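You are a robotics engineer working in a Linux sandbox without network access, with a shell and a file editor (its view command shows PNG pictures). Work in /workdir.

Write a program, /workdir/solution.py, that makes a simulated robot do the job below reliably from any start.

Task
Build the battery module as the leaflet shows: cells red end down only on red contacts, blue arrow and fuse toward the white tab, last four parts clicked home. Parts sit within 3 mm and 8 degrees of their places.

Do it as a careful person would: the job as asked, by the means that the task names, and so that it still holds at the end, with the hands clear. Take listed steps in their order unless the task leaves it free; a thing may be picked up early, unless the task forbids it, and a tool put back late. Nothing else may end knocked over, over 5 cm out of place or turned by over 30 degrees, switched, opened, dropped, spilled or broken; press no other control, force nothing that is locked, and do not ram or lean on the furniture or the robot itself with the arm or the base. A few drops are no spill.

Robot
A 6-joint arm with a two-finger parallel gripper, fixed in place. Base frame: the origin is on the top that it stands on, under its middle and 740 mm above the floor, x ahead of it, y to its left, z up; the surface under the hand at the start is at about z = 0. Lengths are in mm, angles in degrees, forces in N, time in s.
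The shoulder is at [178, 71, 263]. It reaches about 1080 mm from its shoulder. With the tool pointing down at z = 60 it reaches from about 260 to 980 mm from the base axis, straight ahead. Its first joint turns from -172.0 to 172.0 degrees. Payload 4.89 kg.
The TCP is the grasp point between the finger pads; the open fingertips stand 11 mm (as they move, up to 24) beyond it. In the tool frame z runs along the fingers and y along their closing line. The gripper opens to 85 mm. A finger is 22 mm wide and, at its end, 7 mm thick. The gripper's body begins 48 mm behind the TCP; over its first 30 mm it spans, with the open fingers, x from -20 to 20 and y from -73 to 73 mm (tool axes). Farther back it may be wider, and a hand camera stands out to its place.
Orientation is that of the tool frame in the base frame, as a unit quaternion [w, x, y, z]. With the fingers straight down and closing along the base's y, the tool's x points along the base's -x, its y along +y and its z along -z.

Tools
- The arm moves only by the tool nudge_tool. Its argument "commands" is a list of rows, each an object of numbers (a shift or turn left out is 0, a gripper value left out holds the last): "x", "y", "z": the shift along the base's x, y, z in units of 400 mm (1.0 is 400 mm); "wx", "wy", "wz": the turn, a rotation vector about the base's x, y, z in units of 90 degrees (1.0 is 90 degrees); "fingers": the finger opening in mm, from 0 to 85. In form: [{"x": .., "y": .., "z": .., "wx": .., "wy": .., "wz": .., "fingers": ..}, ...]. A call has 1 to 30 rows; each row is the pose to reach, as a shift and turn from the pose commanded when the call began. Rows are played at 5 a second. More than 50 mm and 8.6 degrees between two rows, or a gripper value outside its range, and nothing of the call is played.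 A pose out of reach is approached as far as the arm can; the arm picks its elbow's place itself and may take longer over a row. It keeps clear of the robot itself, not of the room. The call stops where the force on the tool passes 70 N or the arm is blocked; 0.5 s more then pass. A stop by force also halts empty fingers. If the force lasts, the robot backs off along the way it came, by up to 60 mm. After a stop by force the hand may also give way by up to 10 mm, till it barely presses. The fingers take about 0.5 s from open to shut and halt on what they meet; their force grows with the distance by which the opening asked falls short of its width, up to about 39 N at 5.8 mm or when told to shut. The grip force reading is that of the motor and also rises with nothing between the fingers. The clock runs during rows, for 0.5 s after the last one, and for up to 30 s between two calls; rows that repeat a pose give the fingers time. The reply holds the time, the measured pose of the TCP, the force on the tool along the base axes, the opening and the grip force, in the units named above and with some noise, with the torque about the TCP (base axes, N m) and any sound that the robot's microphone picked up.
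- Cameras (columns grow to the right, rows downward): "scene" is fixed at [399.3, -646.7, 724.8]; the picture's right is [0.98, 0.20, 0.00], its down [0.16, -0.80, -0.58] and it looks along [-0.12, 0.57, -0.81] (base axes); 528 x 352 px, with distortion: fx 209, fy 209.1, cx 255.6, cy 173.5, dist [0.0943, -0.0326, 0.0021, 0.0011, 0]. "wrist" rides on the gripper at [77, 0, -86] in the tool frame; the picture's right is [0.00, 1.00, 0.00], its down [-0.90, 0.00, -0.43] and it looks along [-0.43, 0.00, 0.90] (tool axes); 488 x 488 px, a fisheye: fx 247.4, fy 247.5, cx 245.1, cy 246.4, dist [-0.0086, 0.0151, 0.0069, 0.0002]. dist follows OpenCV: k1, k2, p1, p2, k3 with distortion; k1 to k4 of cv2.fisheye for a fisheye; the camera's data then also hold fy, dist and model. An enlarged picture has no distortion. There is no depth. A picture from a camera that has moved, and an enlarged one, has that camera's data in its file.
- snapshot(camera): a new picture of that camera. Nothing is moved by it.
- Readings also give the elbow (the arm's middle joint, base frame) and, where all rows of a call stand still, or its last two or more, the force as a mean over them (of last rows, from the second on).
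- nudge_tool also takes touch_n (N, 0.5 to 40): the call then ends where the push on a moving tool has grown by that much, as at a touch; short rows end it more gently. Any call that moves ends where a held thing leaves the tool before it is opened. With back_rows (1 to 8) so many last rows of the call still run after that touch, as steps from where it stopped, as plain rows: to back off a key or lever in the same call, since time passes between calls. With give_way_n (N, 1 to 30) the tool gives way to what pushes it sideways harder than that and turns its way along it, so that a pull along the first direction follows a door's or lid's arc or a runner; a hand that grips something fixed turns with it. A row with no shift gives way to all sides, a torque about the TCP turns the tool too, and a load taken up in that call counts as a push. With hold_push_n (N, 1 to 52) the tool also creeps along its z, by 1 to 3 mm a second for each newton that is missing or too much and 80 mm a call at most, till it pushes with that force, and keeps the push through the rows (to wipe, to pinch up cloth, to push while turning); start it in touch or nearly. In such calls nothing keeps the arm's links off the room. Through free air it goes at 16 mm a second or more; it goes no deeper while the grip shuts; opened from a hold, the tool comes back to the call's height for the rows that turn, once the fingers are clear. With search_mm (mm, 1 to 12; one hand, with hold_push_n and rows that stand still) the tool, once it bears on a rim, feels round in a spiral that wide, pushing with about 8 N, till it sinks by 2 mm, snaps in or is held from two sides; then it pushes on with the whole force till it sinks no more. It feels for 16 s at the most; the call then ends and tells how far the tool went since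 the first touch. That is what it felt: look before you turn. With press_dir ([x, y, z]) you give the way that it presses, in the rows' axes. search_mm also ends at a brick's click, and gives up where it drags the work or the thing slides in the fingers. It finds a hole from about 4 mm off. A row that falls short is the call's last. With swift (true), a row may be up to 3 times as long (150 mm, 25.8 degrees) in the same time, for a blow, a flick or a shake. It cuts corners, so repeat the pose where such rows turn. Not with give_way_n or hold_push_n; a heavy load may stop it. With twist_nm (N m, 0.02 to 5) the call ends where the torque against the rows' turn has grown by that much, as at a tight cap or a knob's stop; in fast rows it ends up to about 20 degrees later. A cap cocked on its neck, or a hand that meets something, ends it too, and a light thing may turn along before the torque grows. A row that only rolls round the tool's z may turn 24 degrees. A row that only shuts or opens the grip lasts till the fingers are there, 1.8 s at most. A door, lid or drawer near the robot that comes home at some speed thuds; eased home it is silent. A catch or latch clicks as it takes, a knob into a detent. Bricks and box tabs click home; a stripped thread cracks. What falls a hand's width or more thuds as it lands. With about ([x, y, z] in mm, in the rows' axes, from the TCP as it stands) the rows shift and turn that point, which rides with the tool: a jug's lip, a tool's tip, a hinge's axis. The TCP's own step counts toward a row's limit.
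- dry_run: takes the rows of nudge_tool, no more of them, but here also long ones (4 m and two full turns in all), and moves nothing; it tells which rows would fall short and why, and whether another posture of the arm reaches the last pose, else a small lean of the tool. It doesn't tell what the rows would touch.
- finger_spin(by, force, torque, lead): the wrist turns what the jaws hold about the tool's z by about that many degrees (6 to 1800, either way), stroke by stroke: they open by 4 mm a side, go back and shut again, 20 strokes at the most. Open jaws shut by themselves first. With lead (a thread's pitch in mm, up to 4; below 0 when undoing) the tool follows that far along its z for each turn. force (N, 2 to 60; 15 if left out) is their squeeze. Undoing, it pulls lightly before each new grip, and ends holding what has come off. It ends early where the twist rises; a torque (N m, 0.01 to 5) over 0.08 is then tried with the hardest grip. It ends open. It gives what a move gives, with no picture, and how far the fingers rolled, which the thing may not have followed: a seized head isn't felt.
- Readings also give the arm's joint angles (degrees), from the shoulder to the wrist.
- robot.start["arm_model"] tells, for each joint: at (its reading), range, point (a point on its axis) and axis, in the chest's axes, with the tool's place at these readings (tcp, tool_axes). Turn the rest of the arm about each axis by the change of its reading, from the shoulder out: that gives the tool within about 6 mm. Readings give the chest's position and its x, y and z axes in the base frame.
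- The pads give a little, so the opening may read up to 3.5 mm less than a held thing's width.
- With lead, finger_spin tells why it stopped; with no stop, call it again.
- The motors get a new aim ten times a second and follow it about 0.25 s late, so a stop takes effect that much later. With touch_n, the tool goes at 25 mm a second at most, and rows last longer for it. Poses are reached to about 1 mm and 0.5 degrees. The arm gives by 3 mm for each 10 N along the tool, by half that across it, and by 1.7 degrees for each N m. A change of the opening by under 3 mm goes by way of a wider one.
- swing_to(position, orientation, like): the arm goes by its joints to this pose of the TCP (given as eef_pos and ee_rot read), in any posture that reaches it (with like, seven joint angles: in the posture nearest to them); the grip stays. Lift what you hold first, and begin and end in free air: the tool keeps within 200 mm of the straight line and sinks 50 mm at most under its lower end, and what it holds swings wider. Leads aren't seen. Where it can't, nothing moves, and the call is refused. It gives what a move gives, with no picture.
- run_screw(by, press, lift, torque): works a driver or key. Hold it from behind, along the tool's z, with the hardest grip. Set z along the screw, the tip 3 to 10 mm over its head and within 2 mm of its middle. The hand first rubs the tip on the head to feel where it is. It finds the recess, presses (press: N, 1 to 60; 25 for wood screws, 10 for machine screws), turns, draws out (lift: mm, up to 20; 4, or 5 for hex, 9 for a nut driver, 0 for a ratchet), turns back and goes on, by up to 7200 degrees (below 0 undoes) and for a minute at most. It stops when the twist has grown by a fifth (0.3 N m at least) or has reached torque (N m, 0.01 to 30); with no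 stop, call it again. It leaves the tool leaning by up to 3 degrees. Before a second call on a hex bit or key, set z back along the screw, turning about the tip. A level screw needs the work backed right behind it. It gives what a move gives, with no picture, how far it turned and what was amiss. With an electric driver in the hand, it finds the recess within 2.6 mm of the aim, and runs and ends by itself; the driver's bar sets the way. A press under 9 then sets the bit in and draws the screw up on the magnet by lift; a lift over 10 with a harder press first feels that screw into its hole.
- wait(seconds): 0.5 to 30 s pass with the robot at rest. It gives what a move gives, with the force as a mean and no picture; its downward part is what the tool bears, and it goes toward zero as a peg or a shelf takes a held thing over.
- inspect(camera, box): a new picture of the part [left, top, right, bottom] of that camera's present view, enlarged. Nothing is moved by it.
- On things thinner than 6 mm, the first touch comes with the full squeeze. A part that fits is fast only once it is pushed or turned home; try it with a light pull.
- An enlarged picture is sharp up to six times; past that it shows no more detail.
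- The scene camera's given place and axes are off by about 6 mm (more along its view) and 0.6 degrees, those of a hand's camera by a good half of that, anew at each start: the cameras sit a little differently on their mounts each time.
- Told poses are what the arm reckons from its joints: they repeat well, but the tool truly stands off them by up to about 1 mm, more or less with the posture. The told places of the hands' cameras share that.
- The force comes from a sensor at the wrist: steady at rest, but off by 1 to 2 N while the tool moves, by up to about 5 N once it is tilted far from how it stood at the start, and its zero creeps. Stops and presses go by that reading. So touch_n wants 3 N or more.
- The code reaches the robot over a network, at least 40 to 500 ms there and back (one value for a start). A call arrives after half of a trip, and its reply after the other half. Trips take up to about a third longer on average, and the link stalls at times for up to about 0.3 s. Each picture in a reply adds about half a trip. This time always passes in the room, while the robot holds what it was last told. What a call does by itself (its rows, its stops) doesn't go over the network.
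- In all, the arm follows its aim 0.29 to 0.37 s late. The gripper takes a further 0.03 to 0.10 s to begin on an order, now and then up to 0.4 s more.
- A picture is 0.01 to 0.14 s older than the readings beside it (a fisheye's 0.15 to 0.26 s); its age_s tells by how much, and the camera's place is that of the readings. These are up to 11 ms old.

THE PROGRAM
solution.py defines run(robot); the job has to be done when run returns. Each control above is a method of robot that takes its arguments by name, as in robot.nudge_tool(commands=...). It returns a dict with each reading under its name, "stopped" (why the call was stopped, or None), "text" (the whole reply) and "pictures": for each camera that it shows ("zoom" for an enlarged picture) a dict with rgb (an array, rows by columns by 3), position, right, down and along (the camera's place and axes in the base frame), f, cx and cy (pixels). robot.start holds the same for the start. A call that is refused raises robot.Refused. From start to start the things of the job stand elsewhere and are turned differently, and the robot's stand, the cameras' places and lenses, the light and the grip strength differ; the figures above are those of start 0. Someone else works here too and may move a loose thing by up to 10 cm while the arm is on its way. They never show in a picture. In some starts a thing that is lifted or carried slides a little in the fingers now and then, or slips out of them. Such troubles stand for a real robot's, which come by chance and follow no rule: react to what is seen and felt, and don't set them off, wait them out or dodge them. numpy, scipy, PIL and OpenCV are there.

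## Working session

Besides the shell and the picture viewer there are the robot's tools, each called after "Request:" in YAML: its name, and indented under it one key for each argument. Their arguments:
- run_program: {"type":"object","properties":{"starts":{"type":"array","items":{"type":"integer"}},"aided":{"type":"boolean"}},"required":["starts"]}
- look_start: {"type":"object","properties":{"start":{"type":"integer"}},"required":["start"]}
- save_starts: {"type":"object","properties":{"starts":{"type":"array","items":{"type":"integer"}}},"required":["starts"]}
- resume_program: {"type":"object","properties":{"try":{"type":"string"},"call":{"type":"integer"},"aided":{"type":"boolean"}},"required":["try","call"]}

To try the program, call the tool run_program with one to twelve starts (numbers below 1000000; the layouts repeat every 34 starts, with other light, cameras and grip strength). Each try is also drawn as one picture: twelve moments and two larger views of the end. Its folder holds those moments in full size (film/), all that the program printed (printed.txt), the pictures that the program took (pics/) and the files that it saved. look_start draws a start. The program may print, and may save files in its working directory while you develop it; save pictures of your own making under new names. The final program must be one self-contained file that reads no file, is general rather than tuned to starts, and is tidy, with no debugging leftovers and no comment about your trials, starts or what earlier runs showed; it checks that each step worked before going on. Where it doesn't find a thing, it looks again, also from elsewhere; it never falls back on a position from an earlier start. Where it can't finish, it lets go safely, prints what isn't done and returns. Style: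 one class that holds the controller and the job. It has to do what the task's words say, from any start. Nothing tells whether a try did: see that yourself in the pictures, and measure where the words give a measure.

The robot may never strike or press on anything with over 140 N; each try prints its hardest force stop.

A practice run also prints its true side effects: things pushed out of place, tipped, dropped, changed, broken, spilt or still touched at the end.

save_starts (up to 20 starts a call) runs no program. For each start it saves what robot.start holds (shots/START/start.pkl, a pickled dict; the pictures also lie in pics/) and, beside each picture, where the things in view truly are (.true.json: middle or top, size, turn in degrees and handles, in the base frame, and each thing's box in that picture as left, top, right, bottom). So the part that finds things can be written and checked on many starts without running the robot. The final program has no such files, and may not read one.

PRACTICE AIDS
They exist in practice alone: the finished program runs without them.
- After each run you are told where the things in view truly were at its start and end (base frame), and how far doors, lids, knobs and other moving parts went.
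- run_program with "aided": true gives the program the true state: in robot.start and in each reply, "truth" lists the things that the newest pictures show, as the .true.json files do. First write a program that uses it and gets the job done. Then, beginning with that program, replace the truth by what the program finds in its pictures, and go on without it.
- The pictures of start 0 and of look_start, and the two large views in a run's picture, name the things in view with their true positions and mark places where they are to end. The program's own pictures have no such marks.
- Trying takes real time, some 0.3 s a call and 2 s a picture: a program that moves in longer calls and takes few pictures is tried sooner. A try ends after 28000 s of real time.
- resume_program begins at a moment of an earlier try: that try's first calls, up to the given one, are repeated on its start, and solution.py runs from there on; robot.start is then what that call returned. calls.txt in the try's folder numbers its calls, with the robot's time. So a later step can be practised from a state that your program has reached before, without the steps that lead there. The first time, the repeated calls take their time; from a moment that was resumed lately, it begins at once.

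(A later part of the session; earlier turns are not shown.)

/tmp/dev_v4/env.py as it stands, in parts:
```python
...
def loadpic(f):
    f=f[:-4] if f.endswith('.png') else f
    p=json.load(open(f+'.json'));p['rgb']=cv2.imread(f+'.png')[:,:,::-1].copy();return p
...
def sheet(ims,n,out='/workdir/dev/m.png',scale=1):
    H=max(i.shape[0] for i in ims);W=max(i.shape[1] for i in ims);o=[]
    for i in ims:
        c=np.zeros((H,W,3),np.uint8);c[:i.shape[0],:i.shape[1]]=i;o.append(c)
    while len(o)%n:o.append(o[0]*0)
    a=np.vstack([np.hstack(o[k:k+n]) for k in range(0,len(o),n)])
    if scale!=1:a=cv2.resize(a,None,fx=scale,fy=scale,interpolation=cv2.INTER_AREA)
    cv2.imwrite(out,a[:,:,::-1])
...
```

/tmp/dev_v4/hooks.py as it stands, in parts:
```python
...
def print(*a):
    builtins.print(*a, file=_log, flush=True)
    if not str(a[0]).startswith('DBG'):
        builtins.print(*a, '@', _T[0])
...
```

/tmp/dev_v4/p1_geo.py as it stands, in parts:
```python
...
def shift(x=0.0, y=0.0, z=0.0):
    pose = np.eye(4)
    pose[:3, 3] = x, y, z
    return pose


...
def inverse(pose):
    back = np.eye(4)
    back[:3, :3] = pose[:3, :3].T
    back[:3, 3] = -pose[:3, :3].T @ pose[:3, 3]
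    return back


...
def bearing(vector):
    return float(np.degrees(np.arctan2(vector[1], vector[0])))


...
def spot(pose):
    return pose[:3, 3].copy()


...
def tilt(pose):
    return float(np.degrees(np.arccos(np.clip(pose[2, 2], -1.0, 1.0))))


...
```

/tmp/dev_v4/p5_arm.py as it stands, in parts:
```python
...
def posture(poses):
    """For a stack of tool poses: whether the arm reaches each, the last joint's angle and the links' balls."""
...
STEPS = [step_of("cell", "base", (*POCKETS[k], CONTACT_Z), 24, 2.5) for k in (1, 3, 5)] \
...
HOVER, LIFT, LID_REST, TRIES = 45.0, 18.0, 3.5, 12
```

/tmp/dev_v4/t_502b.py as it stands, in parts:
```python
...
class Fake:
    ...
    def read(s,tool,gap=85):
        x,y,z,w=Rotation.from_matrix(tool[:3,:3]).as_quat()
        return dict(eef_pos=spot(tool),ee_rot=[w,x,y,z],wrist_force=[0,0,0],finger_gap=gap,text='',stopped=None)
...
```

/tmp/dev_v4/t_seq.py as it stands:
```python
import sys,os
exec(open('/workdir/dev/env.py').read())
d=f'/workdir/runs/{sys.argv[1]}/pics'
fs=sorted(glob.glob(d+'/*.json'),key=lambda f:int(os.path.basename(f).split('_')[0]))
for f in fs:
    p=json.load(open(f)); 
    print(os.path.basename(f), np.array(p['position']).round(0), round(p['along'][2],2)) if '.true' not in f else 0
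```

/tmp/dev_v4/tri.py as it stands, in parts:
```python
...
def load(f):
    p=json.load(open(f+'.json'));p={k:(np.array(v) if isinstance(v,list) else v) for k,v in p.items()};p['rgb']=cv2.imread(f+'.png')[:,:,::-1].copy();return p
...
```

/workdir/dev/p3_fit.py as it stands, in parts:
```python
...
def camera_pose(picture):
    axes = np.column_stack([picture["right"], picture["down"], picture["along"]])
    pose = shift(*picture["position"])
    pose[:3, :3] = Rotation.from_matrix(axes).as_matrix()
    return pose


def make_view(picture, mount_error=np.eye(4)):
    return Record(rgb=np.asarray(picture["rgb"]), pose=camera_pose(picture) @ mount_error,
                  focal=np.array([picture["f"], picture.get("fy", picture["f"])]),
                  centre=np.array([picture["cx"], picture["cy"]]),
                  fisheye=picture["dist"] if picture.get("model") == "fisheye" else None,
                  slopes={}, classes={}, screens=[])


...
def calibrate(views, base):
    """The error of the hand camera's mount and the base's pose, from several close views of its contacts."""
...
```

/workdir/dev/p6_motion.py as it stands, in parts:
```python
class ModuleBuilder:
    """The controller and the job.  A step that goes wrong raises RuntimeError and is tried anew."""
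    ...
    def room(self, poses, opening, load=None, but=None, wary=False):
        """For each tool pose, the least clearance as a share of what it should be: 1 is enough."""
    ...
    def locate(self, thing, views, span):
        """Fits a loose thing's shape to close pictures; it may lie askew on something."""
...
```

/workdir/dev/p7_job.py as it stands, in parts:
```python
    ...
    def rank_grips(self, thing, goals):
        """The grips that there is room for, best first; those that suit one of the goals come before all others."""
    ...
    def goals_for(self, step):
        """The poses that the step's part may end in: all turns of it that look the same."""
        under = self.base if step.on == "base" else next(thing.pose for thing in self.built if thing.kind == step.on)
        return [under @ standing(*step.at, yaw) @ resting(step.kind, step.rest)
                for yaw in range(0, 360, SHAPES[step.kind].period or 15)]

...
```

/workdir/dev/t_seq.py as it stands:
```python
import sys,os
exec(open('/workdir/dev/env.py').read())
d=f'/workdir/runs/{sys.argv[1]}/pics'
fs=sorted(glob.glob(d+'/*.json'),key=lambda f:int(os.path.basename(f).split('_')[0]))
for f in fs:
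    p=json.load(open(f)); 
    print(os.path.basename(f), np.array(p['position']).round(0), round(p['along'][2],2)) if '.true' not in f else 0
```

Request:
run_program:
  starts: [622,623,624,625,626,627,628,629,630,631,632,633]
  aided: false

```text
start 622: the program ran to its end; ended at 908 s after 515 calls; force stops 0; side effects: none; picture: runs/068_start622/film.png
truly, at the start (base frame, mm): green battery cell middle [908.0, -218.0, 33.0], turned -102.0 degrees; green battery cell middle [787.0, -275.0, 39.0], turned 154.0 degrees; green battery cell middle [736.0, -284.0, 39.0], turned 177.0 degrees; green battery cell middle [654.0, -453.0, 33.0], turned 30.0 degrees; green battery cell middle [802.0, -215.0, 39.0], turned -137.0 degrees; green battery cell middle [751.0, -225.0, 39.0], turned -114.0 degrees; green battery cell middle [700.0, -234.0, 39.0], turned -91.0 degrees; bus plate middle [341.0, -145.0, 27.0], turned 159.0 degrees; spacer sleeve middle [410.0, -463.0, 13.0], turned 46.0 degrees; guard board middle [418.0, -349.0, 19.0], turned -109.0 degrees; retainer cap middle [517.0, -85.0, 9.0], turned 10.0 degrees; orange fuse middle [332.0, -422.0, 5.0], turned 137.0 degrees; module case middle [767.0, -420.0, 68.0], turned -115.0 degrees; module lid middle [152.0, -410.0, 7.0], turned -30.0 degrees
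truly, at the end (base frame, mm): module case middle [550.0, -310.0, 92.0], turned -129.0 degrees; module lid middle [550.0, -310.0, 161.0], turned 0.0 degrees; contact base middle [550.0, -307.0, 22.0], turned -180.0 degrees; board rest middle [400.0, -360.0, 5.0], turned -180.0 degrees; cell rack middle [756.0, -252.0, 9.0], turned -169.0 degrees; fuse block middle [295.0, -295.0, 9.0], turned 180.0 degrees; module leaflet middle [513.0, -643.0, 133.0], turned 175.0 degrees
The module is built.

start 623: the program ran to its end; ended at 758 s after 533 calls; force stops 0; side effects: none; picture: runs/068_start623/film.png
truly, at the start (base frame, mm): green battery cell middle [851.0, -292.0, 33.0], turned -119.0 degrees; green battery cell middle [826.0, -203.0, 39.0], turned 143.0 degrees; green battery cell middle [774.0, -203.0, 39.0], turned 166.0 degrees; green battery cell middle [533.0, -332.0, 33.0], turned -74.0 degrees; green battery cell middle [813.0, -19.0, 33.0], turned 121.0 degrees; green battery cell middle [800.0, -147.0, 39.0], turned -125.0 degrees; green battery cell middle [706.0, -278.0, 33.0], turned -106.0 degrees; bus plate middle [417.0, -92.0, 27.0], turned -37.0 degrees; spacer sleeve middle [406.0, -394.0, 13.0], turned -69.0 degrees; guard board middle [608.0, -29.0, 10.0], turned -152.0 degrees; retainer cap middle [482.0, -403.0, 9.0], turned 93.0 degrees; orange fuse middle [315.0, -131.0, 5.0], turned 102.0 degrees; module case middle [749.0, -377.0, 68.0], turned 86.0 degrees; module lid middle [180.0, -168.0, 7.0], turned -8.0 degrees; contact base middle [550.0, -206.0, 22.0], turned 180.0 degrees; board rest middle [400.0, -260.0, 5.0], turned 180.0 degrees
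truly, at the end (base frame, mm): module case middle [550.0, -210.0, 92.0], turned 85.0 degrees; module lid middle [550.0, -210.0, 161.0], turned 1.0 degrees; contact base middle [551.0, -206.0, 22.0], turned 180.0 degrees; board rest middle [400.0, -260.0, 5.0], turned 180.0 degrees; cell rack middle [800.0, -175.0, 9.0], turned -180.0 degrees; fuse block middle [295.0, -195.0, 9.0], turned 180.0 degrees; module leaflet middle [595.0, -548.0, 133.0], turned -177.0 degrees
The module is built.

start 624: the program ran to its end; ended at 957 s after 542 calls; force stops 0; side effects: none; picture: runs/068_start624/film.png
truly, at the start (base frame, mm): green battery cell middle [740.0, -397.0, 33.0], turned 18.0 degrees; green battery cell middle [689.0, -260.0, 39.0], turned 118.0 degrees; green battery cell middle [642.0, -238.0, 39.0], turned 141.0 degrees; green battery cell middle [419.0, -444.0, 33.0], turned -169.0 degrees; green battery cell middle [875.0, -314.0, 33.0], turned -50.0 degrees; green battery cell middle [689.0, -198.0, 39.0], turned -150.0 degrees; green battery cell middle [496.0, -179.0, 33.0], turned 164.0 degrees; bus plate middle [357.0, -171.0, 27.0], turned -169.0 degrees; spacer sleeve middle [317.0, -275.0, 13.0], turned -76.0 degrees; guard board middle [305.0, -463.0, 10.0], turned -94.0 degrees; retainer cap middle [231.0, -493.0, 9.0], turned 115.0 degrees; orange fuse middle [68.0, -365.0, 5.0], turned -105.0 degrees; module case middle [611.0, -445.0, 68.0], turned 45.0 degrees; module lid middle [173.0, -411.0, 7.0], turned 177.0 degrees; contact base middle [450.0, -306.0, 22.0], turned 180.0 degrees; board rest middle [300.0, -360.0, 5.0], turned 180.0 degrees
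truly, at the end (base frame, mm): module case middle [449.0, -310.0, 92.0], turned 43.0 degrees; module lid middle [449.0, -310.0, 161.0], turned 180.0 degrees; contact base middle [449.0, -307.0, 22.0], turned -180.0 degrees; board rest middle [300.0, -360.0, 5.0], turned 180.0 degrees; cell rack middle [677.0, -223.0, 9.0], turned 155.0 degrees; fuse block middle [195.0, -295.0, 9.0], turned 180.0 degrees; module leaflet middle [413.0, -638.0, 133.0], turned 180.0 degrees
Trouble: the cell has left the fingers.
The module is built.

start 625: the program ran to its end; ended at 875 s after 607 calls; force stops 0; side effects: none; picture: runs/068_start625/film.png
truly, at the start (base frame, mm): green battery cell middle [915.0, -280.0, 33.0], turned -93.0 degrees; green battery cell middle [812.0, -200.0, 39.0], turned 139.0 degrees; green battery cell middle [644.0, -260.0, 33.0], turned -167.0 degrees; green battery cell middle [532.0, -320.0, 33.0], turned 74.0 degrees; green battery cell middle [841.0, -146.0, 39.0], turned -152.0 degrees; green battery cell middle [789.0, -142.0, 39.0], turned -129.0 degrees; green battery cell middle [631.0, 3.0, 33.0], turned 171.0 degrees; bus plate middle [357.0, -93.0, 27.0], turned 178.0 degrees; spacer sleeve middle [560.0, -16.0, 13.0], turned 48.0 degrees; guard board middle [409.0, -357.0, 10.0], turned 2.0 degrees; retainer cap middle [303.0, -386.0, 9.0], turned -66.0 degrees; orange fuse middle [239.0, -271.0, 5.0], turned 94.0 degrees; module case middle [783.0, -355.0, 68.0], turned -91.0 degrees; module lid middle [121.0, -384.0, 7.0], turned -53.0 degrees; board rest middle [350.0, -260.0, 5.0], turned 180.0 degrees; fuse block middle [245.0, -195.0, 9.0], turned 180.0 degrees
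truly, at the end (base frame, mm): module case middle [500.0, -209.0, 92.0], turned -95.0 degrees; module lid middle [500.0, -209.0, 161.0], turned -1.0 degrees; contact base middle [500.0, -206.0, 22.0], turned -180.0 degrees; board rest middle [350.0, -260.0, 5.0], turned 180.0 degrees; module leaflet middle [535.0, -529.0, 133.0], turned -178.0 degrees; fuse block middle [245.0, -195.0, 9.0], turned 180.0 degrees; cell rack middle [788.0, -171.0, 9.0], turned 176.0 degrees
Trouble: the cell has left the fingers.
Trouble: the cell does not sit in its place.
Trouble: the cell has left the fingers.
Trouble: the cell has left the fingers.
Trouble: the fingers missed the sleeve.
The module is built.

start 626: the program ran to its end; ended at 1200 s after 679 calls; force stops 0; side effects: none; picture: runs/068_start626/film.png
truly, at the start (base frame, mm): green battery cell middle [798.0, -241.0, 33.0], turned 157.0 degrees; green battery cell middle [676.0, -303.0, 39.0], turned 143.0 degrees; green battery cell middle [644.0, -382.0, 33.0], turned -24.0 degrees; green battery cell middle [523.0, -323.0, 33.0], turned 153.0 degrees; green battery cell middle [702.0, -247.0, 39.0], turned -148.0 degrees; green battery cell middle [554.0, -99.0, 33.0], turned -22.0 degrees; green battery cell middle [493.0, -139.0, 33.0], turned 95.0 degrees; bus plate middle [351.0, -137.0, 27.0], turned 28.0 degrees; spacer sleeve middle [234.0, -246.0, 13.0], turned 37.0 degrees; guard board middle [248.0, -359.0, 16.0], turned 34.0 degrees; retainer cap middle [48.0, -517.0, 9.0], turned -51.0 degrees; orange fuse middle [55.0, -241.0, 5.0], turned 158.0 degrees; module case middle [541.0, -413.0, 68.0], turned -158.0 degrees; module lid middle [48.0, -392.0, 7.0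], turned -168.0 degrees; contact base middle [400.0, -306.0, 22.0], turned 180.0 degrees; cell rack middle [650.0, -275.0, 9.0], turned 180.0 degrees
truly, at the end (base frame, mm): module case middle [401.0, -310.0, 92.0], turned -158.0 degrees; module lid middle [401.0, -310.0, 161.0], turned 180.0 degrees; contact base middle [400.0, -307.0, 22.0], turned -180.0 degrees; board rest middle [206.0, -375.0, 5.0], turned 177.0 degrees; module leaflet middle [486.0, -606.0, 133.0], turned 173.0 degrees; cell rack middle [650.0, -275.0, 9.0], turned -180.0 degrees; fuse block middle [145.0, -295.0, 9.0], turned 180.0 degrees
Trouble: the cell has left the fingers.
Trouble: the cell does not sit in its place.
Trouble: the cell has left the fingers.
Trouble: the cell does not sit in its place.
The module is built.

start 627: the program ran to its end; ended at 766 s after 547 calls; force stops 0; side effects: none; picture: runs/068_start627/film.png
truly, at the start (base frame, mm): green battery cell middle [846.0, -451.0, 33.0], turned -177.0 degrees; green battery cell middle [758.0, -359.0, 33.0], turned -77.0 degrees; green battery cell middle [637.0, -368.0, 33.0], turned -15.0 degrees; green battery cell middle [571.0, -474.0, 33.0], turned 10.0 degrees; green battery cell middle [829.0, -185.0, 39.0], turned -128.0 degrees; green battery cell middle [780.0, -202.0, 39.0], turned -105.0 degrees; green battery cell middle [694.0, -206.0, 39.0], turned 24.0 degrees; bus plate middle [509.0, -149.0, 27.0], turned -149.0 degrees; spacer sleeve middle [350.0, -278.0, 13.0], turned -135.0 degrees; guard board middle [374.0, -96.0, 10.0], turned 0.0 degrees; retainer cap middle [390.0, -472.0, 9.0], turned -30.0 degrees; orange fuse middle [73.0, -382.0, 5.0], turned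 -84.0 degrees; module case middle [738.0, -527.0, 68.0], turned 65.0 degrees; module lid middle [203.0, -391.0, 7.0], turned 113.0 degrees; contact base middle [500.0, -306.0, 22.0], turned 180.0 degrees; board rest middle [350.0, -360.0, 5.0], turned 180.0 degrees
truly, at the end (base frame, mm): module case middle [500.0, -310.0, 92.0], turned 51.0 degrees; module lid middle [500.0, -310.0, 161.0], turned -180.0 degrees; contact base middle [501.0, -307.0, 22.0], turned 180.0 degrees; board rest middle [350.0, -360.0, 5.0], turned 180.0 degrees; fuse block middle [245.0, -295.0, 9.0], turned 180.0 degrees; module leaflet middle [427.0, -647.0, 133.0], turned 172.0 degrees; cell rack middle [789.0, -229.0, 9.0], turned -161.0 degrees
Trouble: the lid has left the fingers.
The module is built.

start 628: the program ran to its end; ended at 1148 s after 659 calls; force stops 0; side effects: none; picture: runs/068_start628/film.png
truly, at the start (base frame, mm): green battery cell middle [184.0, -360.0, 33.0], turned -28.0 degrees; green battery cell middle [364.0, -284.0, 39.0], turned -33.0 degrees; green battery cell middle [416.0, -280.0, 39.0], turned -10.0 degrees; green battery cell middle [632.0, -153.0, 33.0], turned -87.0 degrees; green battery cell middle [342.0, -342.0, 39.0], turned 36.0 degrees; green battery cell middle [429.0, -509.0, 33.0], turned -164.0 degrees; green battery cell middle [407.0, -412.0, 33.0], turned -114.0 degrees; bus plate middle [762.0, -385.0, 27.0], turned 42.0 degrees; spacer sleeve middle [871.0, -119.0, 13.0], turned -89.0 degrees; guard board middle [973.0, -286.0, 10.0], turned -93.0 degrees; retainer cap middle [859.0, -381.0, 9.0], turned 51.0 degrees; orange fuse middle [835.0, -255.0, 7.0], turned -156.0 degrees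; module case middle [425.0, -149.0, 68.0], turned 85.0 degrees; module lid middle [769.0, -141.0, 7.0], turned -179.0 degrees; cell rack middle [392.0, -310.0, 9.0], turned 4.0 degrees; contact base middle [600.0, -294.0, 22.0], turned 0.0 degrees
truly, at the end (base frame, mm): module case middle [601.0, -290.0, 92.0], turned 83.0 degrees; module lid middle [601.0, -290.0, 162.0], turned -179.0 degrees; contact base middle [600.0, -294.0, 22.0], turned 0.0 degrees; board rest middle [750.0, -240.0, 5.0], turned 0.0 degrees; cell rack middle [393.0, -311.0, 9.0], turned 4.0 degrees; fuse block middle [873.0, -254.0, 9.0], turned -13.0 degrees; module leaflet middle [726.0, 42.0, 133.0], turned 6.0 degrees
Trouble: the cell has left the fingers.
Trouble: the cell does not sit in its place.
Trouble: the cell has left the fingers.
Trouble: the board lies so that there is no room for this grip.
Trouble: the board lies so that there is no room for this grip.
The module is built.

start 629: the program ran to its end; ended at 814 s after 570 calls; force stops 0; side effects: none; picture: runs/068_start629/film.png
truly, at the start (base frame, mm): green battery cell middle [969.0, -346.0, 33.0], turned 103.0 degrees; green battery cell middle [843.0, -228.0, 39.0], turned 147.0 degrees; green battery cell middle [791.0, -232.0, 39.0], turned 170.0 degrees; green battery cell middle [555.0, -394.0, 33.0], turned -143.0 degrees; green battery cell middle [866.0, -171.0, 39.0], turned -144.0 degrees; green battery cell middle [814.0, -174.0, 39.0], turned -121.0 degrees; green battery cell middle [740.0, -75.0, 33.0], turned 82.0 degrees; bus plate middle [578.0, -92.0, 27.0], turned -29.0 degrees; spacer sleeve middle [589.0, -457.0, 13.0], turned -90.0 degrees; guard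 board middle [354.0, -55.0, 10.0], turned 110.0 degrees; retainer cap middle [479.0, -125.0, 9.0], turned 165.0 degrees; orange fuse middle [368.0, -145.0, 5.0], turned -123.0 degrees; module case middle [757.0, -382.0, 68.0], turned 155.0 degrees; module lid middle [182.0, -315.0, 7.0], turned 129.0 degrees; board rest middle [400.0, -310.0, 5.0], turned 180.0 degrees; contact base middle [550.0, -256.0, 22.0], turned 180.0 degrees
truly, at the end (base frame, mm): module case middle [550.0, -260.0, 92.0], turned 158.0 degrees; module lid middle [550.0, -260.0, 161.0], turned -179.0 degrees; contact base middle [550.0, -257.0, 22.0], turned 180.0 degrees; board rest middle [400.0, -310.0, 5.0], turned 180.0 degrees; fuse block middle [295.0, -245.0, 9.0], turned 180.0 degrees; cell rack middle [816.0, -202.0, 9.0], turned -176.0 degrees; module leaflet middle [559.0, -614.0, 133.0], turned 176.0 degrees
Trouble: the fingers missed the sleeve.
The module is built.

start 630: the program ran to its end; ended at 733 s after 517 calls; force stops 0; side effects: none; picture: runs/068_start630/film.png
truly, at the start (base frame, mm): green battery cell middle [852.0, -413.0, 33.0], turned -130.0 degrees; green battery cell middle [733.0, -300.0, 39.0], turned 145.0 degrees; green battery cell middle [681.0, -302.0, 39.0], turned 168.0 degrees; green battery cell middle [410.0, -470.0, 33.0], turned 166.0 degrees; green battery cell middle [719.0, -120.0, 33.0], turned 124.0 degrees; green battery cell middle [695.0, -178.0, 13.0], turned 178.0 degrees; green battery cell middle [605.0, -144.0, 33.0], turned 1.0 degrees; bus plate middle [283.0, -233.0, 27.0], turned -169.0 degrees; spacer sleeve middle [53.0, -294.0, 13.0], turned -69.0 degrees; guard board middle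 [450.0, -117.0, 10.0], turned -3.0 degrees; retainer cap middle [75.0, -456.0, 9.0], turned 148.0 degrees; orange fuse middle [347.0, -414.0, 5.0], turned 180.0 degrees; module case middle [691.0, -413.0, 68.0], turned 170.0 degrees; module lid middle [155.0, -484.0, 7.0], turned -3.0 degrees; cell rack middle [706.0, -273.0, 9.0], turned -178.0 degrees; contact base middle [450.0, -306.0, 22.0], turned 180.0 degrees
truly, at the end (base frame, mm): module case middle [450.0, -310.0, 92.0], turned 155.0 degrees; module lid middle [450.0, -311.0, 162.0], turned 0.0 degrees; contact base middle [450.0, -307.0, 22.0], turned 180.0 degrees; board rest middle [300.0, -360.0, 5.0], turned 180.0 degrees; fuse block middle [195.0, -295.0, 9.0], turned 180.0 degrees; module leaflet middle [450.0, -649.0, 133.0], turned -170.0 degrees; cell rack middle [706.0, -273.0, 9.0], turned -178.0 degrees
The module is built.

start 631: the program ran to its end; ended at 869 s after 541 calls; force stops 0; side effects: none; picture: runs/068_start631/film.png
truly, at the start (base frame, mm): green battery cell middle [924.0, -397.0, 33.0], turned -172.0 degrees; green battery cell middle [789.0, -222.0, 39.0], turned 122.0 degrees; green battery cell middle [539.0, -450.0, 33.0], turned -15.0 degrees; green battery cell middle [513.0, -417.0, 13.0], turned 176.0 degrees; green battery cell middle [833.0, -179.0, 39.0], turned -169.0 degrees; green battery cell middle [784.0, -161.0, 39.0], turned -146.0 degrees; green battery cell middle [622.0, -142.0, 33.0], turned -67.0 degrees; bus plate middle [517.0, -136.0, 27.0], turned -11.0 degrees; spacer sleeve middle [420.0, -176.0, 13.0], turned -166.0 degrees; guard board middle [362.0, -426.0, 15.0], turned 106.0 degrees; retainer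 cap middle [520.0, -501.0, 9.0], turned -55.0 degrees; orange fuse middle [295.0, -168.0, 5.0], turned -75.0 degrees; module case middle [663.0, -456.0, 68.0], turned -104.0 degrees; module lid middle [150.0, -375.0, 7.0], turned -78.0 degrees; contact base middle [550.0, -306.0, 22.0], turned 180.0 degrees; cell rack middle [775.0, -187.0, 9.0], turned 159.0 degrees
truly, at the end (base frame, mm): module case middle [550.0, -310.0, 92.0], turned -106.0 degrees; module lid middle [550.0, -310.0, 161.0], turned -1.0 degrees; contact base middle [550.0, -307.0, 22.0], turned 180.0 degrees; board rest middle [408.0, -380.0, 5.0], turned 172.0 degrees; fuse block middle [295.0, -295.0, 9.0], turned 180.0 degrees; cell rack middle [775.0, -187.0, 9.0], turned 159.0 degrees; module leaflet middle [623.0, -638.0, 133.0], turned -178.0 degrees
The module is built.

start 632: the program ran to its end; ended at 946 s after 626 calls; force stops 0; side effects: none; picture: runs/068_start632/film.png
truly, at the start (base frame, mm): green battery cell middle [885.0, -166.0, 33.0], turned -122.0 degrees; green battery cell middle [729.0, -201.0, 39.0], turned 155.0 degrees; green battery cell middle [678.0, -212.0, 39.0], turned 178.0 degrees; green battery cell middle [566.0, -358.0, 13.0], turned 90.0 degrees; green battery cell middle [742.0, -140.0, 39.0], turned -136.0 degrees; green battery cell middle [691.0, -152.0, 39.0], turned -113.0 degrees; green battery cell middle [604.0, -110.0, 13.0], turned 11.0 degrees; bus plate middle [354.0, -69.0, 27.0], turned 121.0 degrees; spacer sleeve middle [452.0, -93.0, 13.0], turned 57.0 degrees; guard board middle [349.0, -456.0, 10.0], turned -7.0 degrees; retainer cap middle [136.0, -257.0, 9.0], turned 94.0 degrees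; orange fuse middle [554.0, -295.0, 5.0], turned -110.0 degrees; module case middle [536.0, -455.0, 68.0], turned -78.0 degrees; module lid middle [198.0, -542.0, 7.0], turned -94.0 degrees; board rest middle [300.0, -360.0, 5.0], turned 180.0 degrees; fuse block middle [195.0, -295.0, 9.0], turned 180.0 degrees
truly, at the end (base frame, mm): module case middle [450.0, -310.0, 92.0], turned -73.0 degrees; module lid middle [450.0, -309.0, 162.0], turned 1.0 degrees; contact base middle [450.0, -306.0, 22.0], turned 180.0 degrees; board rest middle [300.0, -360.0, 5.0], turned 180.0 degrees; fuse block middle [195.0, -295.0, 9.0], turned 180.0 degrees; module leaflet middle [500.0, -641.0, 133.0], turned -175.0 degrees; cell rack middle [697.0, -179.0, 9.0], turned -167.0 degrees
Trouble: the cell has left the fingers.
Trouble: the cell does not sit in its place.
Trouble: the cell has left the fingers.
Trouble: the lid has left the fingers.
The module is built.

start 633: the program ran to its end; ended at 911 s after 605 calls; force stops 0; side effects: none; picture: runs/068_start633/film.png
truly, at the start (base frame, mm): green battery cell middle [900.0, -195.0, 33.0], turned -72.0 degrees; green battery cell middle [721.0, -191.0, 39.0], turned 163.0 degrees; green battery cell middle [672.0, -208.0, 39.0], turned -174.0 degrees; green battery cell middle [498.0, -482.0, 33.0], turned -153.0 degrees; green battery cell middle [726.0, -129.0, 39.0], turned -128.0 degrees; green battery cell middle [652.0, -88.0, 13.0], turned -153.0 degrees; green battery cell middle [593.0, -165.0, 39.0], turned -105.0 degrees; bus plate middle [443.0, -135.0, 27.0], turned 139.0 degrees; spacer sleeve middle [82.0, -397.0, 13.0], turned 177.0 degrees; guard board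 middle [406.0, -454.0, 10.0], turned -169.0 degrees; retainer cap middle [375.0, -230.0, 9.0], turned 114.0 degrees; orange fuse middle [225.0, -278.0, 7.0], turned 3.0 degrees; module case middle [750.0, -468.0, 68.0], turned -80.0 degrees; module lid middle [224.0, -528.0, 7.0], turned -146.0 degrees; board rest middle [350.0, -360.0, 5.0], turned 180.0 degrees; fuse block middle [264.0, -271.0, 9.0], turned -160.0 degrees
truly, at the end (base frame, mm): module case middle [499.0, -310.0, 92.0], turned -81.0 degrees; module lid middle [499.0, -310.0, 161.0], turned 179.0 degrees; contact base middle [500.0, -306.0, 22.0], turned 179.0 degrees; board rest middle [350.0, -360.0, 5.0], turned 180.0 degrees; cell rack middle [687.0, -173.0, 9.0], turned -160.0 degrees; fuse block middle [264.0, -271.0, 9.0], turned -160.0 degrees; module leaflet middle [531.0, -652.0, 133.0], turned -174.0 degrees
Trouble: the cell has left the fingers.
Trouble: the bus plate has left the fingers.
Trouble: the bus plate does not sit in its place.
Trouble: the fingers missed the sleeve.
The module is built.
```

```bash
cd /workdir; python3 dev/t_inside.py 068 "{622:(550,-310,180),623:(550,-210,180),624:(449,-310,180),625:(500,-209,180),626:(401,-310,180),627:(500,-310,180),628:(601,-290,0),629:(550,-260,180),630:(450,-310,180),631:(550,-310,180),632:(450,-310,180),633:(499,-310,180)}"; grep -h "missed" runs/0[3456]*/printed.txt | cut -c1-45 | sed 's/ @.*//' | sort | uniq -c; grep -h -B3 -A6 "missed the sleeve" runs/0[345]*/log.txt | cut -c1-170 | head -60
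cat > dev/t_628.py <<'E'
exec(open('/workdir/dev/env.py').read())
exec(open('/workdir/dev/p6_motion.py').read()+open('/workdir/dev/p7_job.py').read())
st=pickle.load(open('/workdir/runs/059_start322/state09.pkl','rb'))
b=ModuleBuilder.__new__(ModuleBuilder); vars(b).update(st); b.steps=list(STEPS[9:]); b.failures=0
th=[t for t in b.things if t.kind=='board'][0]
for g in b.rank_grips(th,b.goals_for(b.steps[0]))[:10]:
    print(g.lean,g.suits,round(g.room,2),round(g.cost,1),[b.room([shift(dx,0,0)@g.pose],g.opening,but=th)[0].round(1) for dx in (0,1,2,4,8)], posture(g.pose[None])[1].round())
E
python3 dev/t_628.py | sed 's/np.float64//g'
```

```text
      2 Trouble: the fingers missed the board.
      1 Trouble: the fingers missed the cap.
     11 Trouble: the fingers missed the fuse.
      1 Trouble: the fingers missed the lid.
      6 Trouble: the fingers missed the sleeve.
15 False 3.0 4.6 [(3.0), (3.0), (3.0), (3.0), (3.0)] [-28.]
25 False 3.0 5.1 [(3.0), (3.0), (3.0), (3.0), (3.0)] [-28.]
35 False 3.0 5.6 [(3.0), (3.0), (3.0), (3.0), (3.0)] [-27.]
15 False 3.0 5.7 [(3.0), (3.0), (3.0), (3.0), (3.0)] [-25.]
-15 False 3.0 5.7 [(3.0), (3.0), (3.0), (3.0), (3.0)] [152.]
25 False 3.0 6.2 [(3.0), (3.0), (3.0), (3.0), (3.0)] [-25.]
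-25 False 3.0 6.2 [(3.0), (3.0), (3.0), (3.0), (3.0)] [152.]
15 False 3.0 6.2 [(3.0), (3.0), (3.0), (3.0), (3.0)] [-25.]
45 False 0.98 6.6 [(1.1), (1.1), (1.2), (1.2), (1.3)] [-25.]
35 False 2.18 6.7 [(2.2), (2.2), (2.2), (2.2), (2.0)] [-24.]
```

View /workdir/dev/m.png

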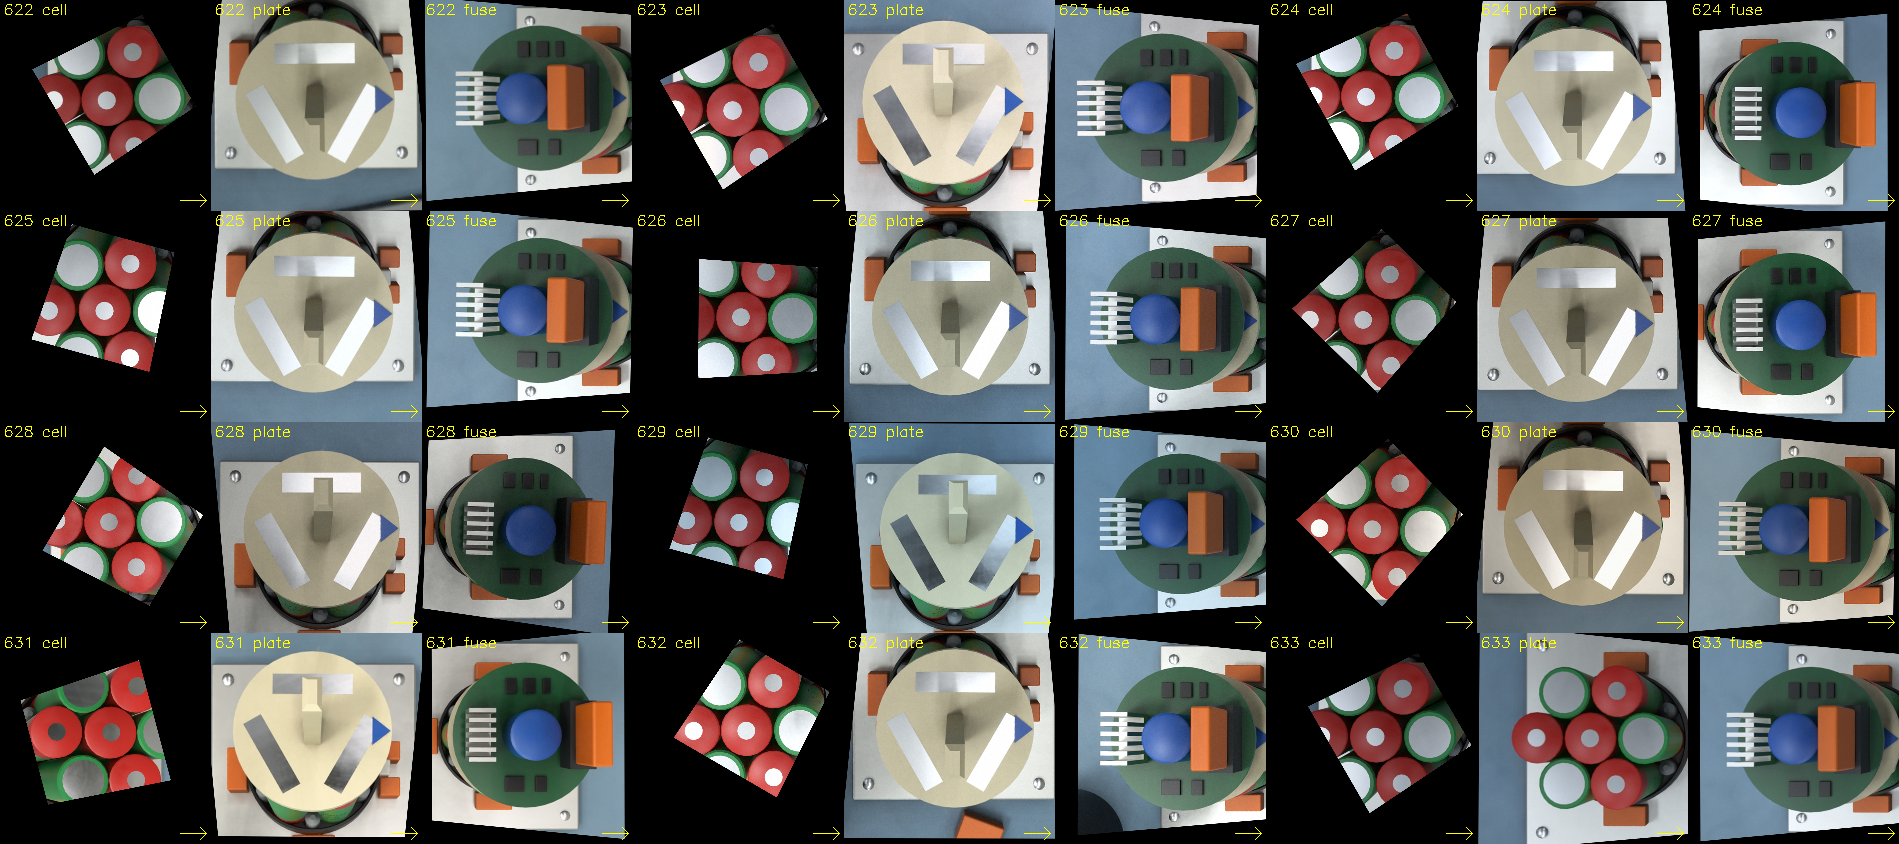

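```bash
cd /workdir; python3 dev/t_seq.py 068_start628 | awk -F'[][]' '{split($2,a," "); if (a[1]>780 || a[3]>400) print}' | tail -42; for s in 625 629 633; do echo == $s; python3 dev/t_seq.py 068_start$s | tail -52 | head -30 | tr '\n' ';' | tr -s ' '; echo; done
```

```text
000_scene.json [ 222. -646.  565.] -0.71
002_wrist.json [ 382. -165.  426.] -0.9
006_wrist.json [ 837. -342.  426.] -0.9
009_wrist.json [ 596. -342.  426.] -0.9
013_wrist.json [ 357. -341.  426.] -0.9
232_wrist.json [ 604. -329.  426.] -0.9
235_wrist.json [ 831. -350.  426.] -0.9
239_wrist.json [ 368. -350.  426.] -0.9
252_wrist.json [ 583. -343.  426.] -0.9
255_wrist.json [ 828. -353.  426.] -0.9
258_wrist.json [ 337. -369.  426.] -0.9
304_wrist.json [ 388. -368.  426.] -0.9
307_wrist.json [ 640. -297.  426.] -0.9
310_wrist.json [ 811. -342.  425.] -0.9
313_wrist.json [ 709. -524.  427.] -0.9
316_wrist.json [ 470. -477.  426.] -0.9
448_wrist.json [ 808. -156.  222.] -0.9
449_zoom.json [ 808. -156.  222.] -0.9
452_zoom.json [ 807. -159.  160.] -0.9
471_wrist.json [ 863. -347.  189.] -0.76
472_zoom.json [ 863. -347.  189.] -0.76
475_zoom.json [ 948. -321.  178.] -0.98
479_wrist.json [ 840. -345.  426.] -0.9
482_wrist.json [ 611. -332.  425.] -0.9
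485_wrist.json [ 363. -349.  426.] -0.9
492_wrist.json [ 846. -286.  190.] -0.76
493_zoom.json [ 846. -286.  190.] -0.76
496_zoom.json [ 956. -171.  138.] -0.76
500_wrist.json [ 864. -357.  425.] -0.9
503_wrist.json [ 611. -362.  426.] -0.9
506_wrist.json [ 337. -364.  426.] -0.9
513_wrist.json [ 864. -222.  190.] -0.76
514_zoom.json [ 864. -222.  190.] -0.76
517_zoom.json [ 956. -151.  118.] -0.64
556_wrist.json [ 864. -455.  214.] -0.9
557_zoom.json [ 864. -455.  214.] -0.9
560_zoom.json [ 861. -458.  163.] -0.9
593_wrist.json [ 833. -320.  205.] -0.9
594_zoom.json [ 833. -320.  205.] -0.9
597_zoom.json [ 841. -321.  156.] -0.87
== 625
356_wrist.json [544. -90. 260.] -0.9;357_zoom.json [544. -90. 260.] -0.9;361_zoom.json [543. -91. 208.] -0.9;368_zoom.json [ 448. -202. 261.] -0.9;376_zoom.json [ 448. -202. 257.] -0.9;380_wrist.json [ 830. -275. 260.] -0.9;381_zoom.json [ 830. -275. 261.] -0.9;384_zoom.json [ 836. -283. 208.] -0.9;391_zoom.json [ 424. -189. 261.] -0.9;400_zoom.json [ 424. -189. 257.] -0.9;403_wrist.json [289. -53. 248.] -0.9;404_zoom.json [289. -53. 248.] -0.9;407_zoom.json [279. -88. 181.] -0.9;414_zoom.json [ 423. -209. 234.] -0.9;423_zoom.json [ 422. -209. 300.] -0.9;426_wrist.json [494. -52. 222.] -0.9;427_zoom.json [494. -52. 222.] -0.9;430_zoom.json [492. -55. 161.] -0.9;439_wrist.json [ 498. -153. 427.] -0.9;442_wrist.json [ 727. -158. 426.] -0.9;445_wrist.json [ 264. -144. 425.] -0.9;449_zoom.json [ 460. -142. 320.] -0.9;452_wrist.json [530. -3. 222.] -0.9;453_zoom.json [530. -3. 222.] -0.9;456_zoom.json [551. -6. 160.] -0.91;463_zoom.json [ 538. -143. 260.] -0.9;472_zoom.json [ 539. -143. 286.] -0.9;475_wrist.json [ 474. -308. 216.] -0.9;476_zoom.json [ 474. -308. 216.] -0.9;479_zoom.json [ 486. -378. 161.] -0.9;
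== 629
321_wrist.json [ 394. -369. 260.] -0.9;322_zoom.json [ 394. -369. 260.] -0.9;325_zoom.json [ 393. -372. 209.] -0.9;333_zoom.json [ 476. -239. 261.] -0.9;341_zoom.json [ 477. -237. 257.] -0.9;344_wrist.json [501. -87. 248.] -0.9;345_zoom.json [501. -87. 248.] -0.9;348_zoom.json [509. -53. 181.] -0.9;356_zoom.json [ 627. -257. 235.] -0.9;364_zoom.json [ 627. -259. 300.] -0.9;367_wrist.json [ 666. -456. 221.] -0.9;368_zoom.json [ 666. -456. 221.] -0.9;372_zoom.json [ 666. -453. 161.] -0.9;381_wrist.json [ 562. -209. 425.] -0.9;384_wrist.json [ 804. -198. 426.] -0.91;387_wrist.json [ 302. -194. 426.] -0.9;391_zoom.json [ 549. -180. 319.] -0.9;394_wrist.json [ 700. -390. 223.] -0.91;395_zoom.json [ 700. -390. 223.] -0.91;398_zoom.json [ 642. -382. 160.] -0.9;405_zoom.json [ 529. -183. 259.] -0.9;414_zoom.json [ 530. -184. 286.] -0.91;417_wrist.json [317. 13. 216.] -0.9;418_zoom.json [317. 13. 216.] -0.9;421_zoom.json [351. 28. 162.] -0.9;428_zoom.json [ 474. -232. 260.] -0.9;437_zoom.json [ 474. -258. 307.] -0.9;440_wrist.json [ 400. -123. 214.] -0.9;441_zoom.json [ 400. -123. 214.] -0.9;444_zoom.json [ 402. -123. 162.] -0.9;
== 633
362_wrist.json [ 728. -255. 427.] -0.9;365_zoom.json [ 501. -232. 300.] -0.9;368_zoom.json [ 434. -346. 300.] -0.9;372_wrist.json [ 524. -258. 425.] -0.9;375_wrist.json [ 257. -242. 426.] -0.9;378_wrist.json [ 760. -246. 426.] -0.9;382_wrist.json [443. -60. 247.] -0.9;383_zoom.json [443. -60. 247.] -0.9;386_zoom.json [381. -91. 182.] -0.9;393_zoom.json [ 425. -307. 234.] -0.9;402_zoom.json [ 424. -308. 300.] -0.9;405_wrist.json [ 68. -374. 235.] -0.98;406_zoom.json [ 68. -374. 235.] -0.98;409_zoom.json [ 51. -378. 176.] -0.98;418_wrist.json [ 260. -265. 426.] -0.9;421_wrist.json [ 503. -245. 426.] -0.9;424_wrist.json [ 745. -252. 427.] -0.9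;428_zoom.json [ 500. -232. 320.] -0.9;431_wrist.json [ 172. -460. 222.] -0.9;432_zoom.json [ 172. -460. 222.] -0.9;435_zoom.json [ 164. -426. 160.] -0.91;442_zoom.json [ 499. -230. 258.] -0.9;451_zoom.json [ 499. -230. 286.] -0.9;454_wrist.json [ 445. -379. 216.] -0.9;455_zoom.json [ 445. -379. 216.] -0.9;458_zoom.json [ 478. -411. 162.] -0.9;465_zoom.json [ 577. -282. 261.] -0.9;474_zoom.json [ 578. -308. 305.] -0.9;477_wrist.json [ 451. -228. 215.] -0.9;478_zoom.json [ 451. -228. 215.] -0.9;
```

```bash
cd /workdir; cat > dev/t_m.py <<'E'
exec(open('/workdir/dev/env.py').read())
ims=[]
for s,ns in {625:('430_zoom','453_zoom','452_wrist'),629:('372_zoom','395_zoom','394_wrist'),633:('409_zoom','432_zoom','431_wrist'),628:('472_zoom','475_zoom','496_zoom')}.items():
    for n in ns:
        p=loadpic(f'/workdir/runs/068_start{s}/pics/{n}'); a=cv2.resize(p['rgb'],(320,320)); 
        v=make_view(p)
        if 'zoom' in n:
            c=np.array(p['position']); d=np.array(p['along']); print(s,n,(c+d*(13-c[2])/d[2]).round(0))
        cv2.putText(a,f'{s} {n}',(3,14),0,0.5,(255,255,0),1); ims.append(a)
sheet(ims,6)
E
python3 dev/t_m.py; sed -n 428,438p runs/068_start625/calls.txt;  sed -n 370,380p runs/068_start629/calls.txt
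```

```text
625 430_zoom [553. -19.  13.]
625 453_zoom [ 530. -103.   13.]
629 372_zoom [ 597. -455.   13.]
629 395_zoom [ 651. -476.   13.]
633 409_zoom [  77. -392.   13.]
633 432_zoom [  72. -460.   13.]
628 472_zoom [ 993. -272.   13.]
628 475_zoom [ 950. -289.   13.]
628 496_zoom [ 951. -278.   13.]
428 633.5 s inspect
429 634.4 s dry_run
430 636.3 s nudge_tool
431 636.4 s inspect
432 638.4 s nudge_tool
433 641.8 s nudge_tool
434 643.3 s nudge_tool
435 645.0 s nudge_tool
436 645.3 s dry_run
437 651.8 s nudge_tool
438 651.9 s inspect
370 559.4 s nudge_tool
371 559.5 s snapshot
372 559.7 s inspect
373 560.6 s dry_run
374 562.1 s nudge_tool
375 562.2 s inspect
376 563.8 s nudge_tool
377 567.1 s nudge_tool
378 568.6 s nudge_tool
379 570.3 s nudge_tool
380 570.5 s dry_run
```

View /workdir/dev/m.png

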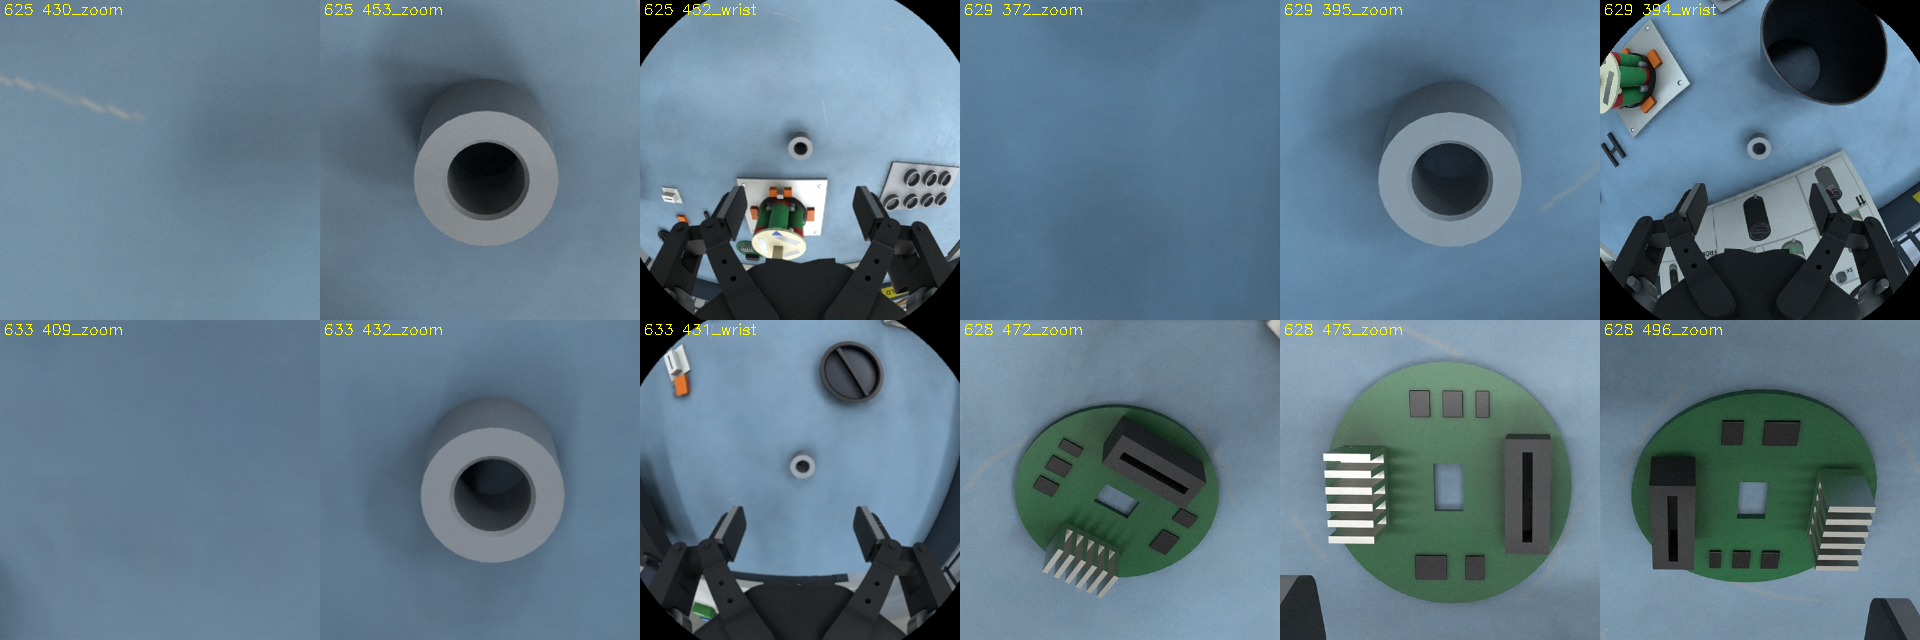

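```bash
cd /workdir; python3 dev/t_seq.py 068_start628 | head -12; cat > dev/t_628b.py <<'E'
exec(open('/workdir/dev/env.py').read())
exec(open('/workdir/dev/p6_motion.py').read()+open('/workdir/dev/p7_job.py').read())
D='/workdir/runs/068_start628/pics/'
zs=sorted(glob.glob(D+'*_zoom.json'))[:4]
st=pickle.load(open('/workdir/runs/059_start322/state09.pkl','rb'))
close=[make_view(loadpic(z[:-5])) for z in zs]
base,me,sup=calibrate(close,st['base']); print(spot(base),sup,spot(me))
for n1,n2 in (('472','475'),('493','496'),('514','517')):
    b=ModuleBuilder.__new__(ModuleBuilder); vars(b).update(pickle.load(open('/workdir/runs/059_start322/state09.pkl','rb'))); b.steps=list(STEPS[9:]); b.failures=0
    b.debug=lambda *a:0
    th=[t for t in b.things if t.kind=='board'][0]
    V=[make_view(loadpic(D+n+'_zoom'),me) for n in (n1,n2)]
    for v in V: v.screens=[]
    th.pose,s=b.locate(th,V[:1],15); print('first',spot(th.pose),round(tilt(th.pose),1),round(bearing(th.pose[:3,0]),1),round(s,2))
    tool=camera_pose(loadpic(D+n2+'_zoom'))
    G=b.rank_grips(th,b.goals_for(b.steps[0]))
    p1=th.pose
    th.pose,s=b.locate(th,V,0); print('second',spot(th.pose),round(tilt(th.pose),1),round(bearing(th.pose[:3,0]),1),round(s,2))
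    G.sort(key=lambda g:np.linalg.norm(spot(g.pose@shift(z=-HOVER)@b.mount)-spot(tool)))
    for g in G[:2]:
        new=th.pose@inverse(p1)@g.pose
        print('  grip',g.lean,g.at.width,g.opening,round(g.room,2),'dist',np.linalg.norm(spot(g.pose@shift(z=-HOVER)@b.mount)-spot(tool)).round(1),'new room',b.room([new],g.opening,but=th),posture(new[None])[:2])
E
python3 dev/t_628b.py
```

```text
000_wrist.json [ 383. -166.  350.] -0.9
000_scene.json [ 222. -646.  565.] -0.71
002_wrist.json [ 382. -165.  426.] -0.9
006_wrist.json [ 837. -342.  426.] -0.9
009_wrist.json [ 596. -342.  426.] -0.9
013_wrist.json [ 357. -341.  426.] -0.9
017_zoom.json [ 608. -369.  285.] -0.9
021_zoom.json [ 529. -294.  196.] -0.9
024_zoom.json [ 604. -214.  286.] -0.9
028_zoom.json [ 682. -288.  197.] -0.9
032_wrist.json [ 701. -112.  260.] -0.9
033_zoom.json [ 701. -112.  260.] -0.9
[ 601.17 -289.78    0.  ] 0.9854682500060655 [ 3.36 -0.99 -4.64]
first [ 974.39 -285.29    0.  ] 0.0 177.6 0.83
second [ 974.43 -285.54    0.  ] 0.0 177.2 0.79
  grip -15 14 23 3.0 dist 1.3 new room [-9.] (array([False]), array([-109.82]))
  grip -25 14 23 3.0 dist 31.5 new room [3.] (array([ True]), array([-108.17]))
first [ 974.65 -285.17    0.  ] 0.0 177.6 0.88
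second [ 974.61 -285.29    0.  ] 0.0 177.5 0.86
  grip 15 14 23 3.0 dist 1.8 new room [-9.] (array([False]), array([69.9]))
  grip 25 14 23 3.0 dist 29.6 new room [3.] (array([ True]), array([71.53]))
first [ 974.77 -285.25    0.  ] 0.0 177.7 0.82
second [ 974.72 -285.19    0.  ] 0.0 177.8 0.86
  grip 25 14 23 3.0 dist 1.3 new room [3.] (array([ True]), array([71.17]))
  grip 35 14 23 3.0 dist 30.1 new room [3.] (array([ True]), array([72.28]))
```

```bash
cd /workdir; grep -n "^def fit(" -A42 dev/p3_fit.py; grep -n "^def support_of\|^def edge" -A16 dev/p3_fit.py
```

```text
182:def fit(views, shape, guess, spread, frame=None, reaches=(3, 2, 1.2, 0.8, 0.8), screens=()):
183-    """The pose near the guess that suits the edges best, and its support.
184-
185-    spread says how far the shape may be shifted and turned along and about the frame's axes.
186-    """
187-    frame = shift(*spot(guess)) if frame is None else frame
188-    held = inverse(frame) @ guess
189-    cameras = [view.pose for view in views]
190-
191-    def arrange(numbers):
192-        return frame @ shift(*numbers[:3]) @ turn(*numbers[3:]) @ held, cameras
193-
194-    numbers, support = align(views, shape, arrange, spread, reaches, screens)
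195-    return arrange(numbers)[0], support
196-
197-
198-def painted(view, shape, pose, screens=(), shifts=0.0):
199-    """How well the shape's colours show where they belong, from 0 to 1."""
200-    shares = []
201-    for colour, points in shape.paint:
202-        points = carry(pose, points)
203-        points = points[~hidden(points, spot(view.pose), [(pose, shape.solids), *screens])]
204-        if len(points):
205-            shares.append(sample(colour_classes(view)[colour], project(view, points + shifts)).mean(axis=-1))
206-    return np.mean(shares, axis=0) if shares else 1.0
207-
208-
209-def shows_hollow(view, cap):
210-    """Whether a standing cap has its open end up: its middle is then much darker than its rim."""
211-    grey, frame = view.rgb.sum(axis=2).astype(np.float32), footing("cap", cap)
212-    rings = carry(frame, np.array([circle(radius, SHAPES["cap"].height, corners=36) for radius in (4, 11)]))
213-    middle, rim = np.median(sample(grey, project(view, rings)), axis=1)
214-    return middle < 0.6 * rim
215-
216-
217-def lettering(view, case, z, screens):
218-    """How much print shows on the case's wall at this height; its highlights run lengthwise and do not count."""
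219-    rings = np.array([circle(42.8, z + step, corners=120) for step in np.arange(-10, 10.1, 0.5)])
220-    middles, eye = carry(case, rings[20]), spot(view.pose)
221-    facing = np.sum(unit(middles - carry(case, [0, 0, z])) * unit(eye - middles), axis=1) > 0.35
222-    shown = facing & ~hidden(middles, eye, [*screens, *view.screens]) & within(view, project(view, middles), 30)
223-    grey = sample(view.rgb.min(axis=2).astype(np.float32), project(view, carry(case, rings)))
224-    return np.sum(np.abs(np.diff(grey, axis=0)).mean(axis=0)[shown])
```

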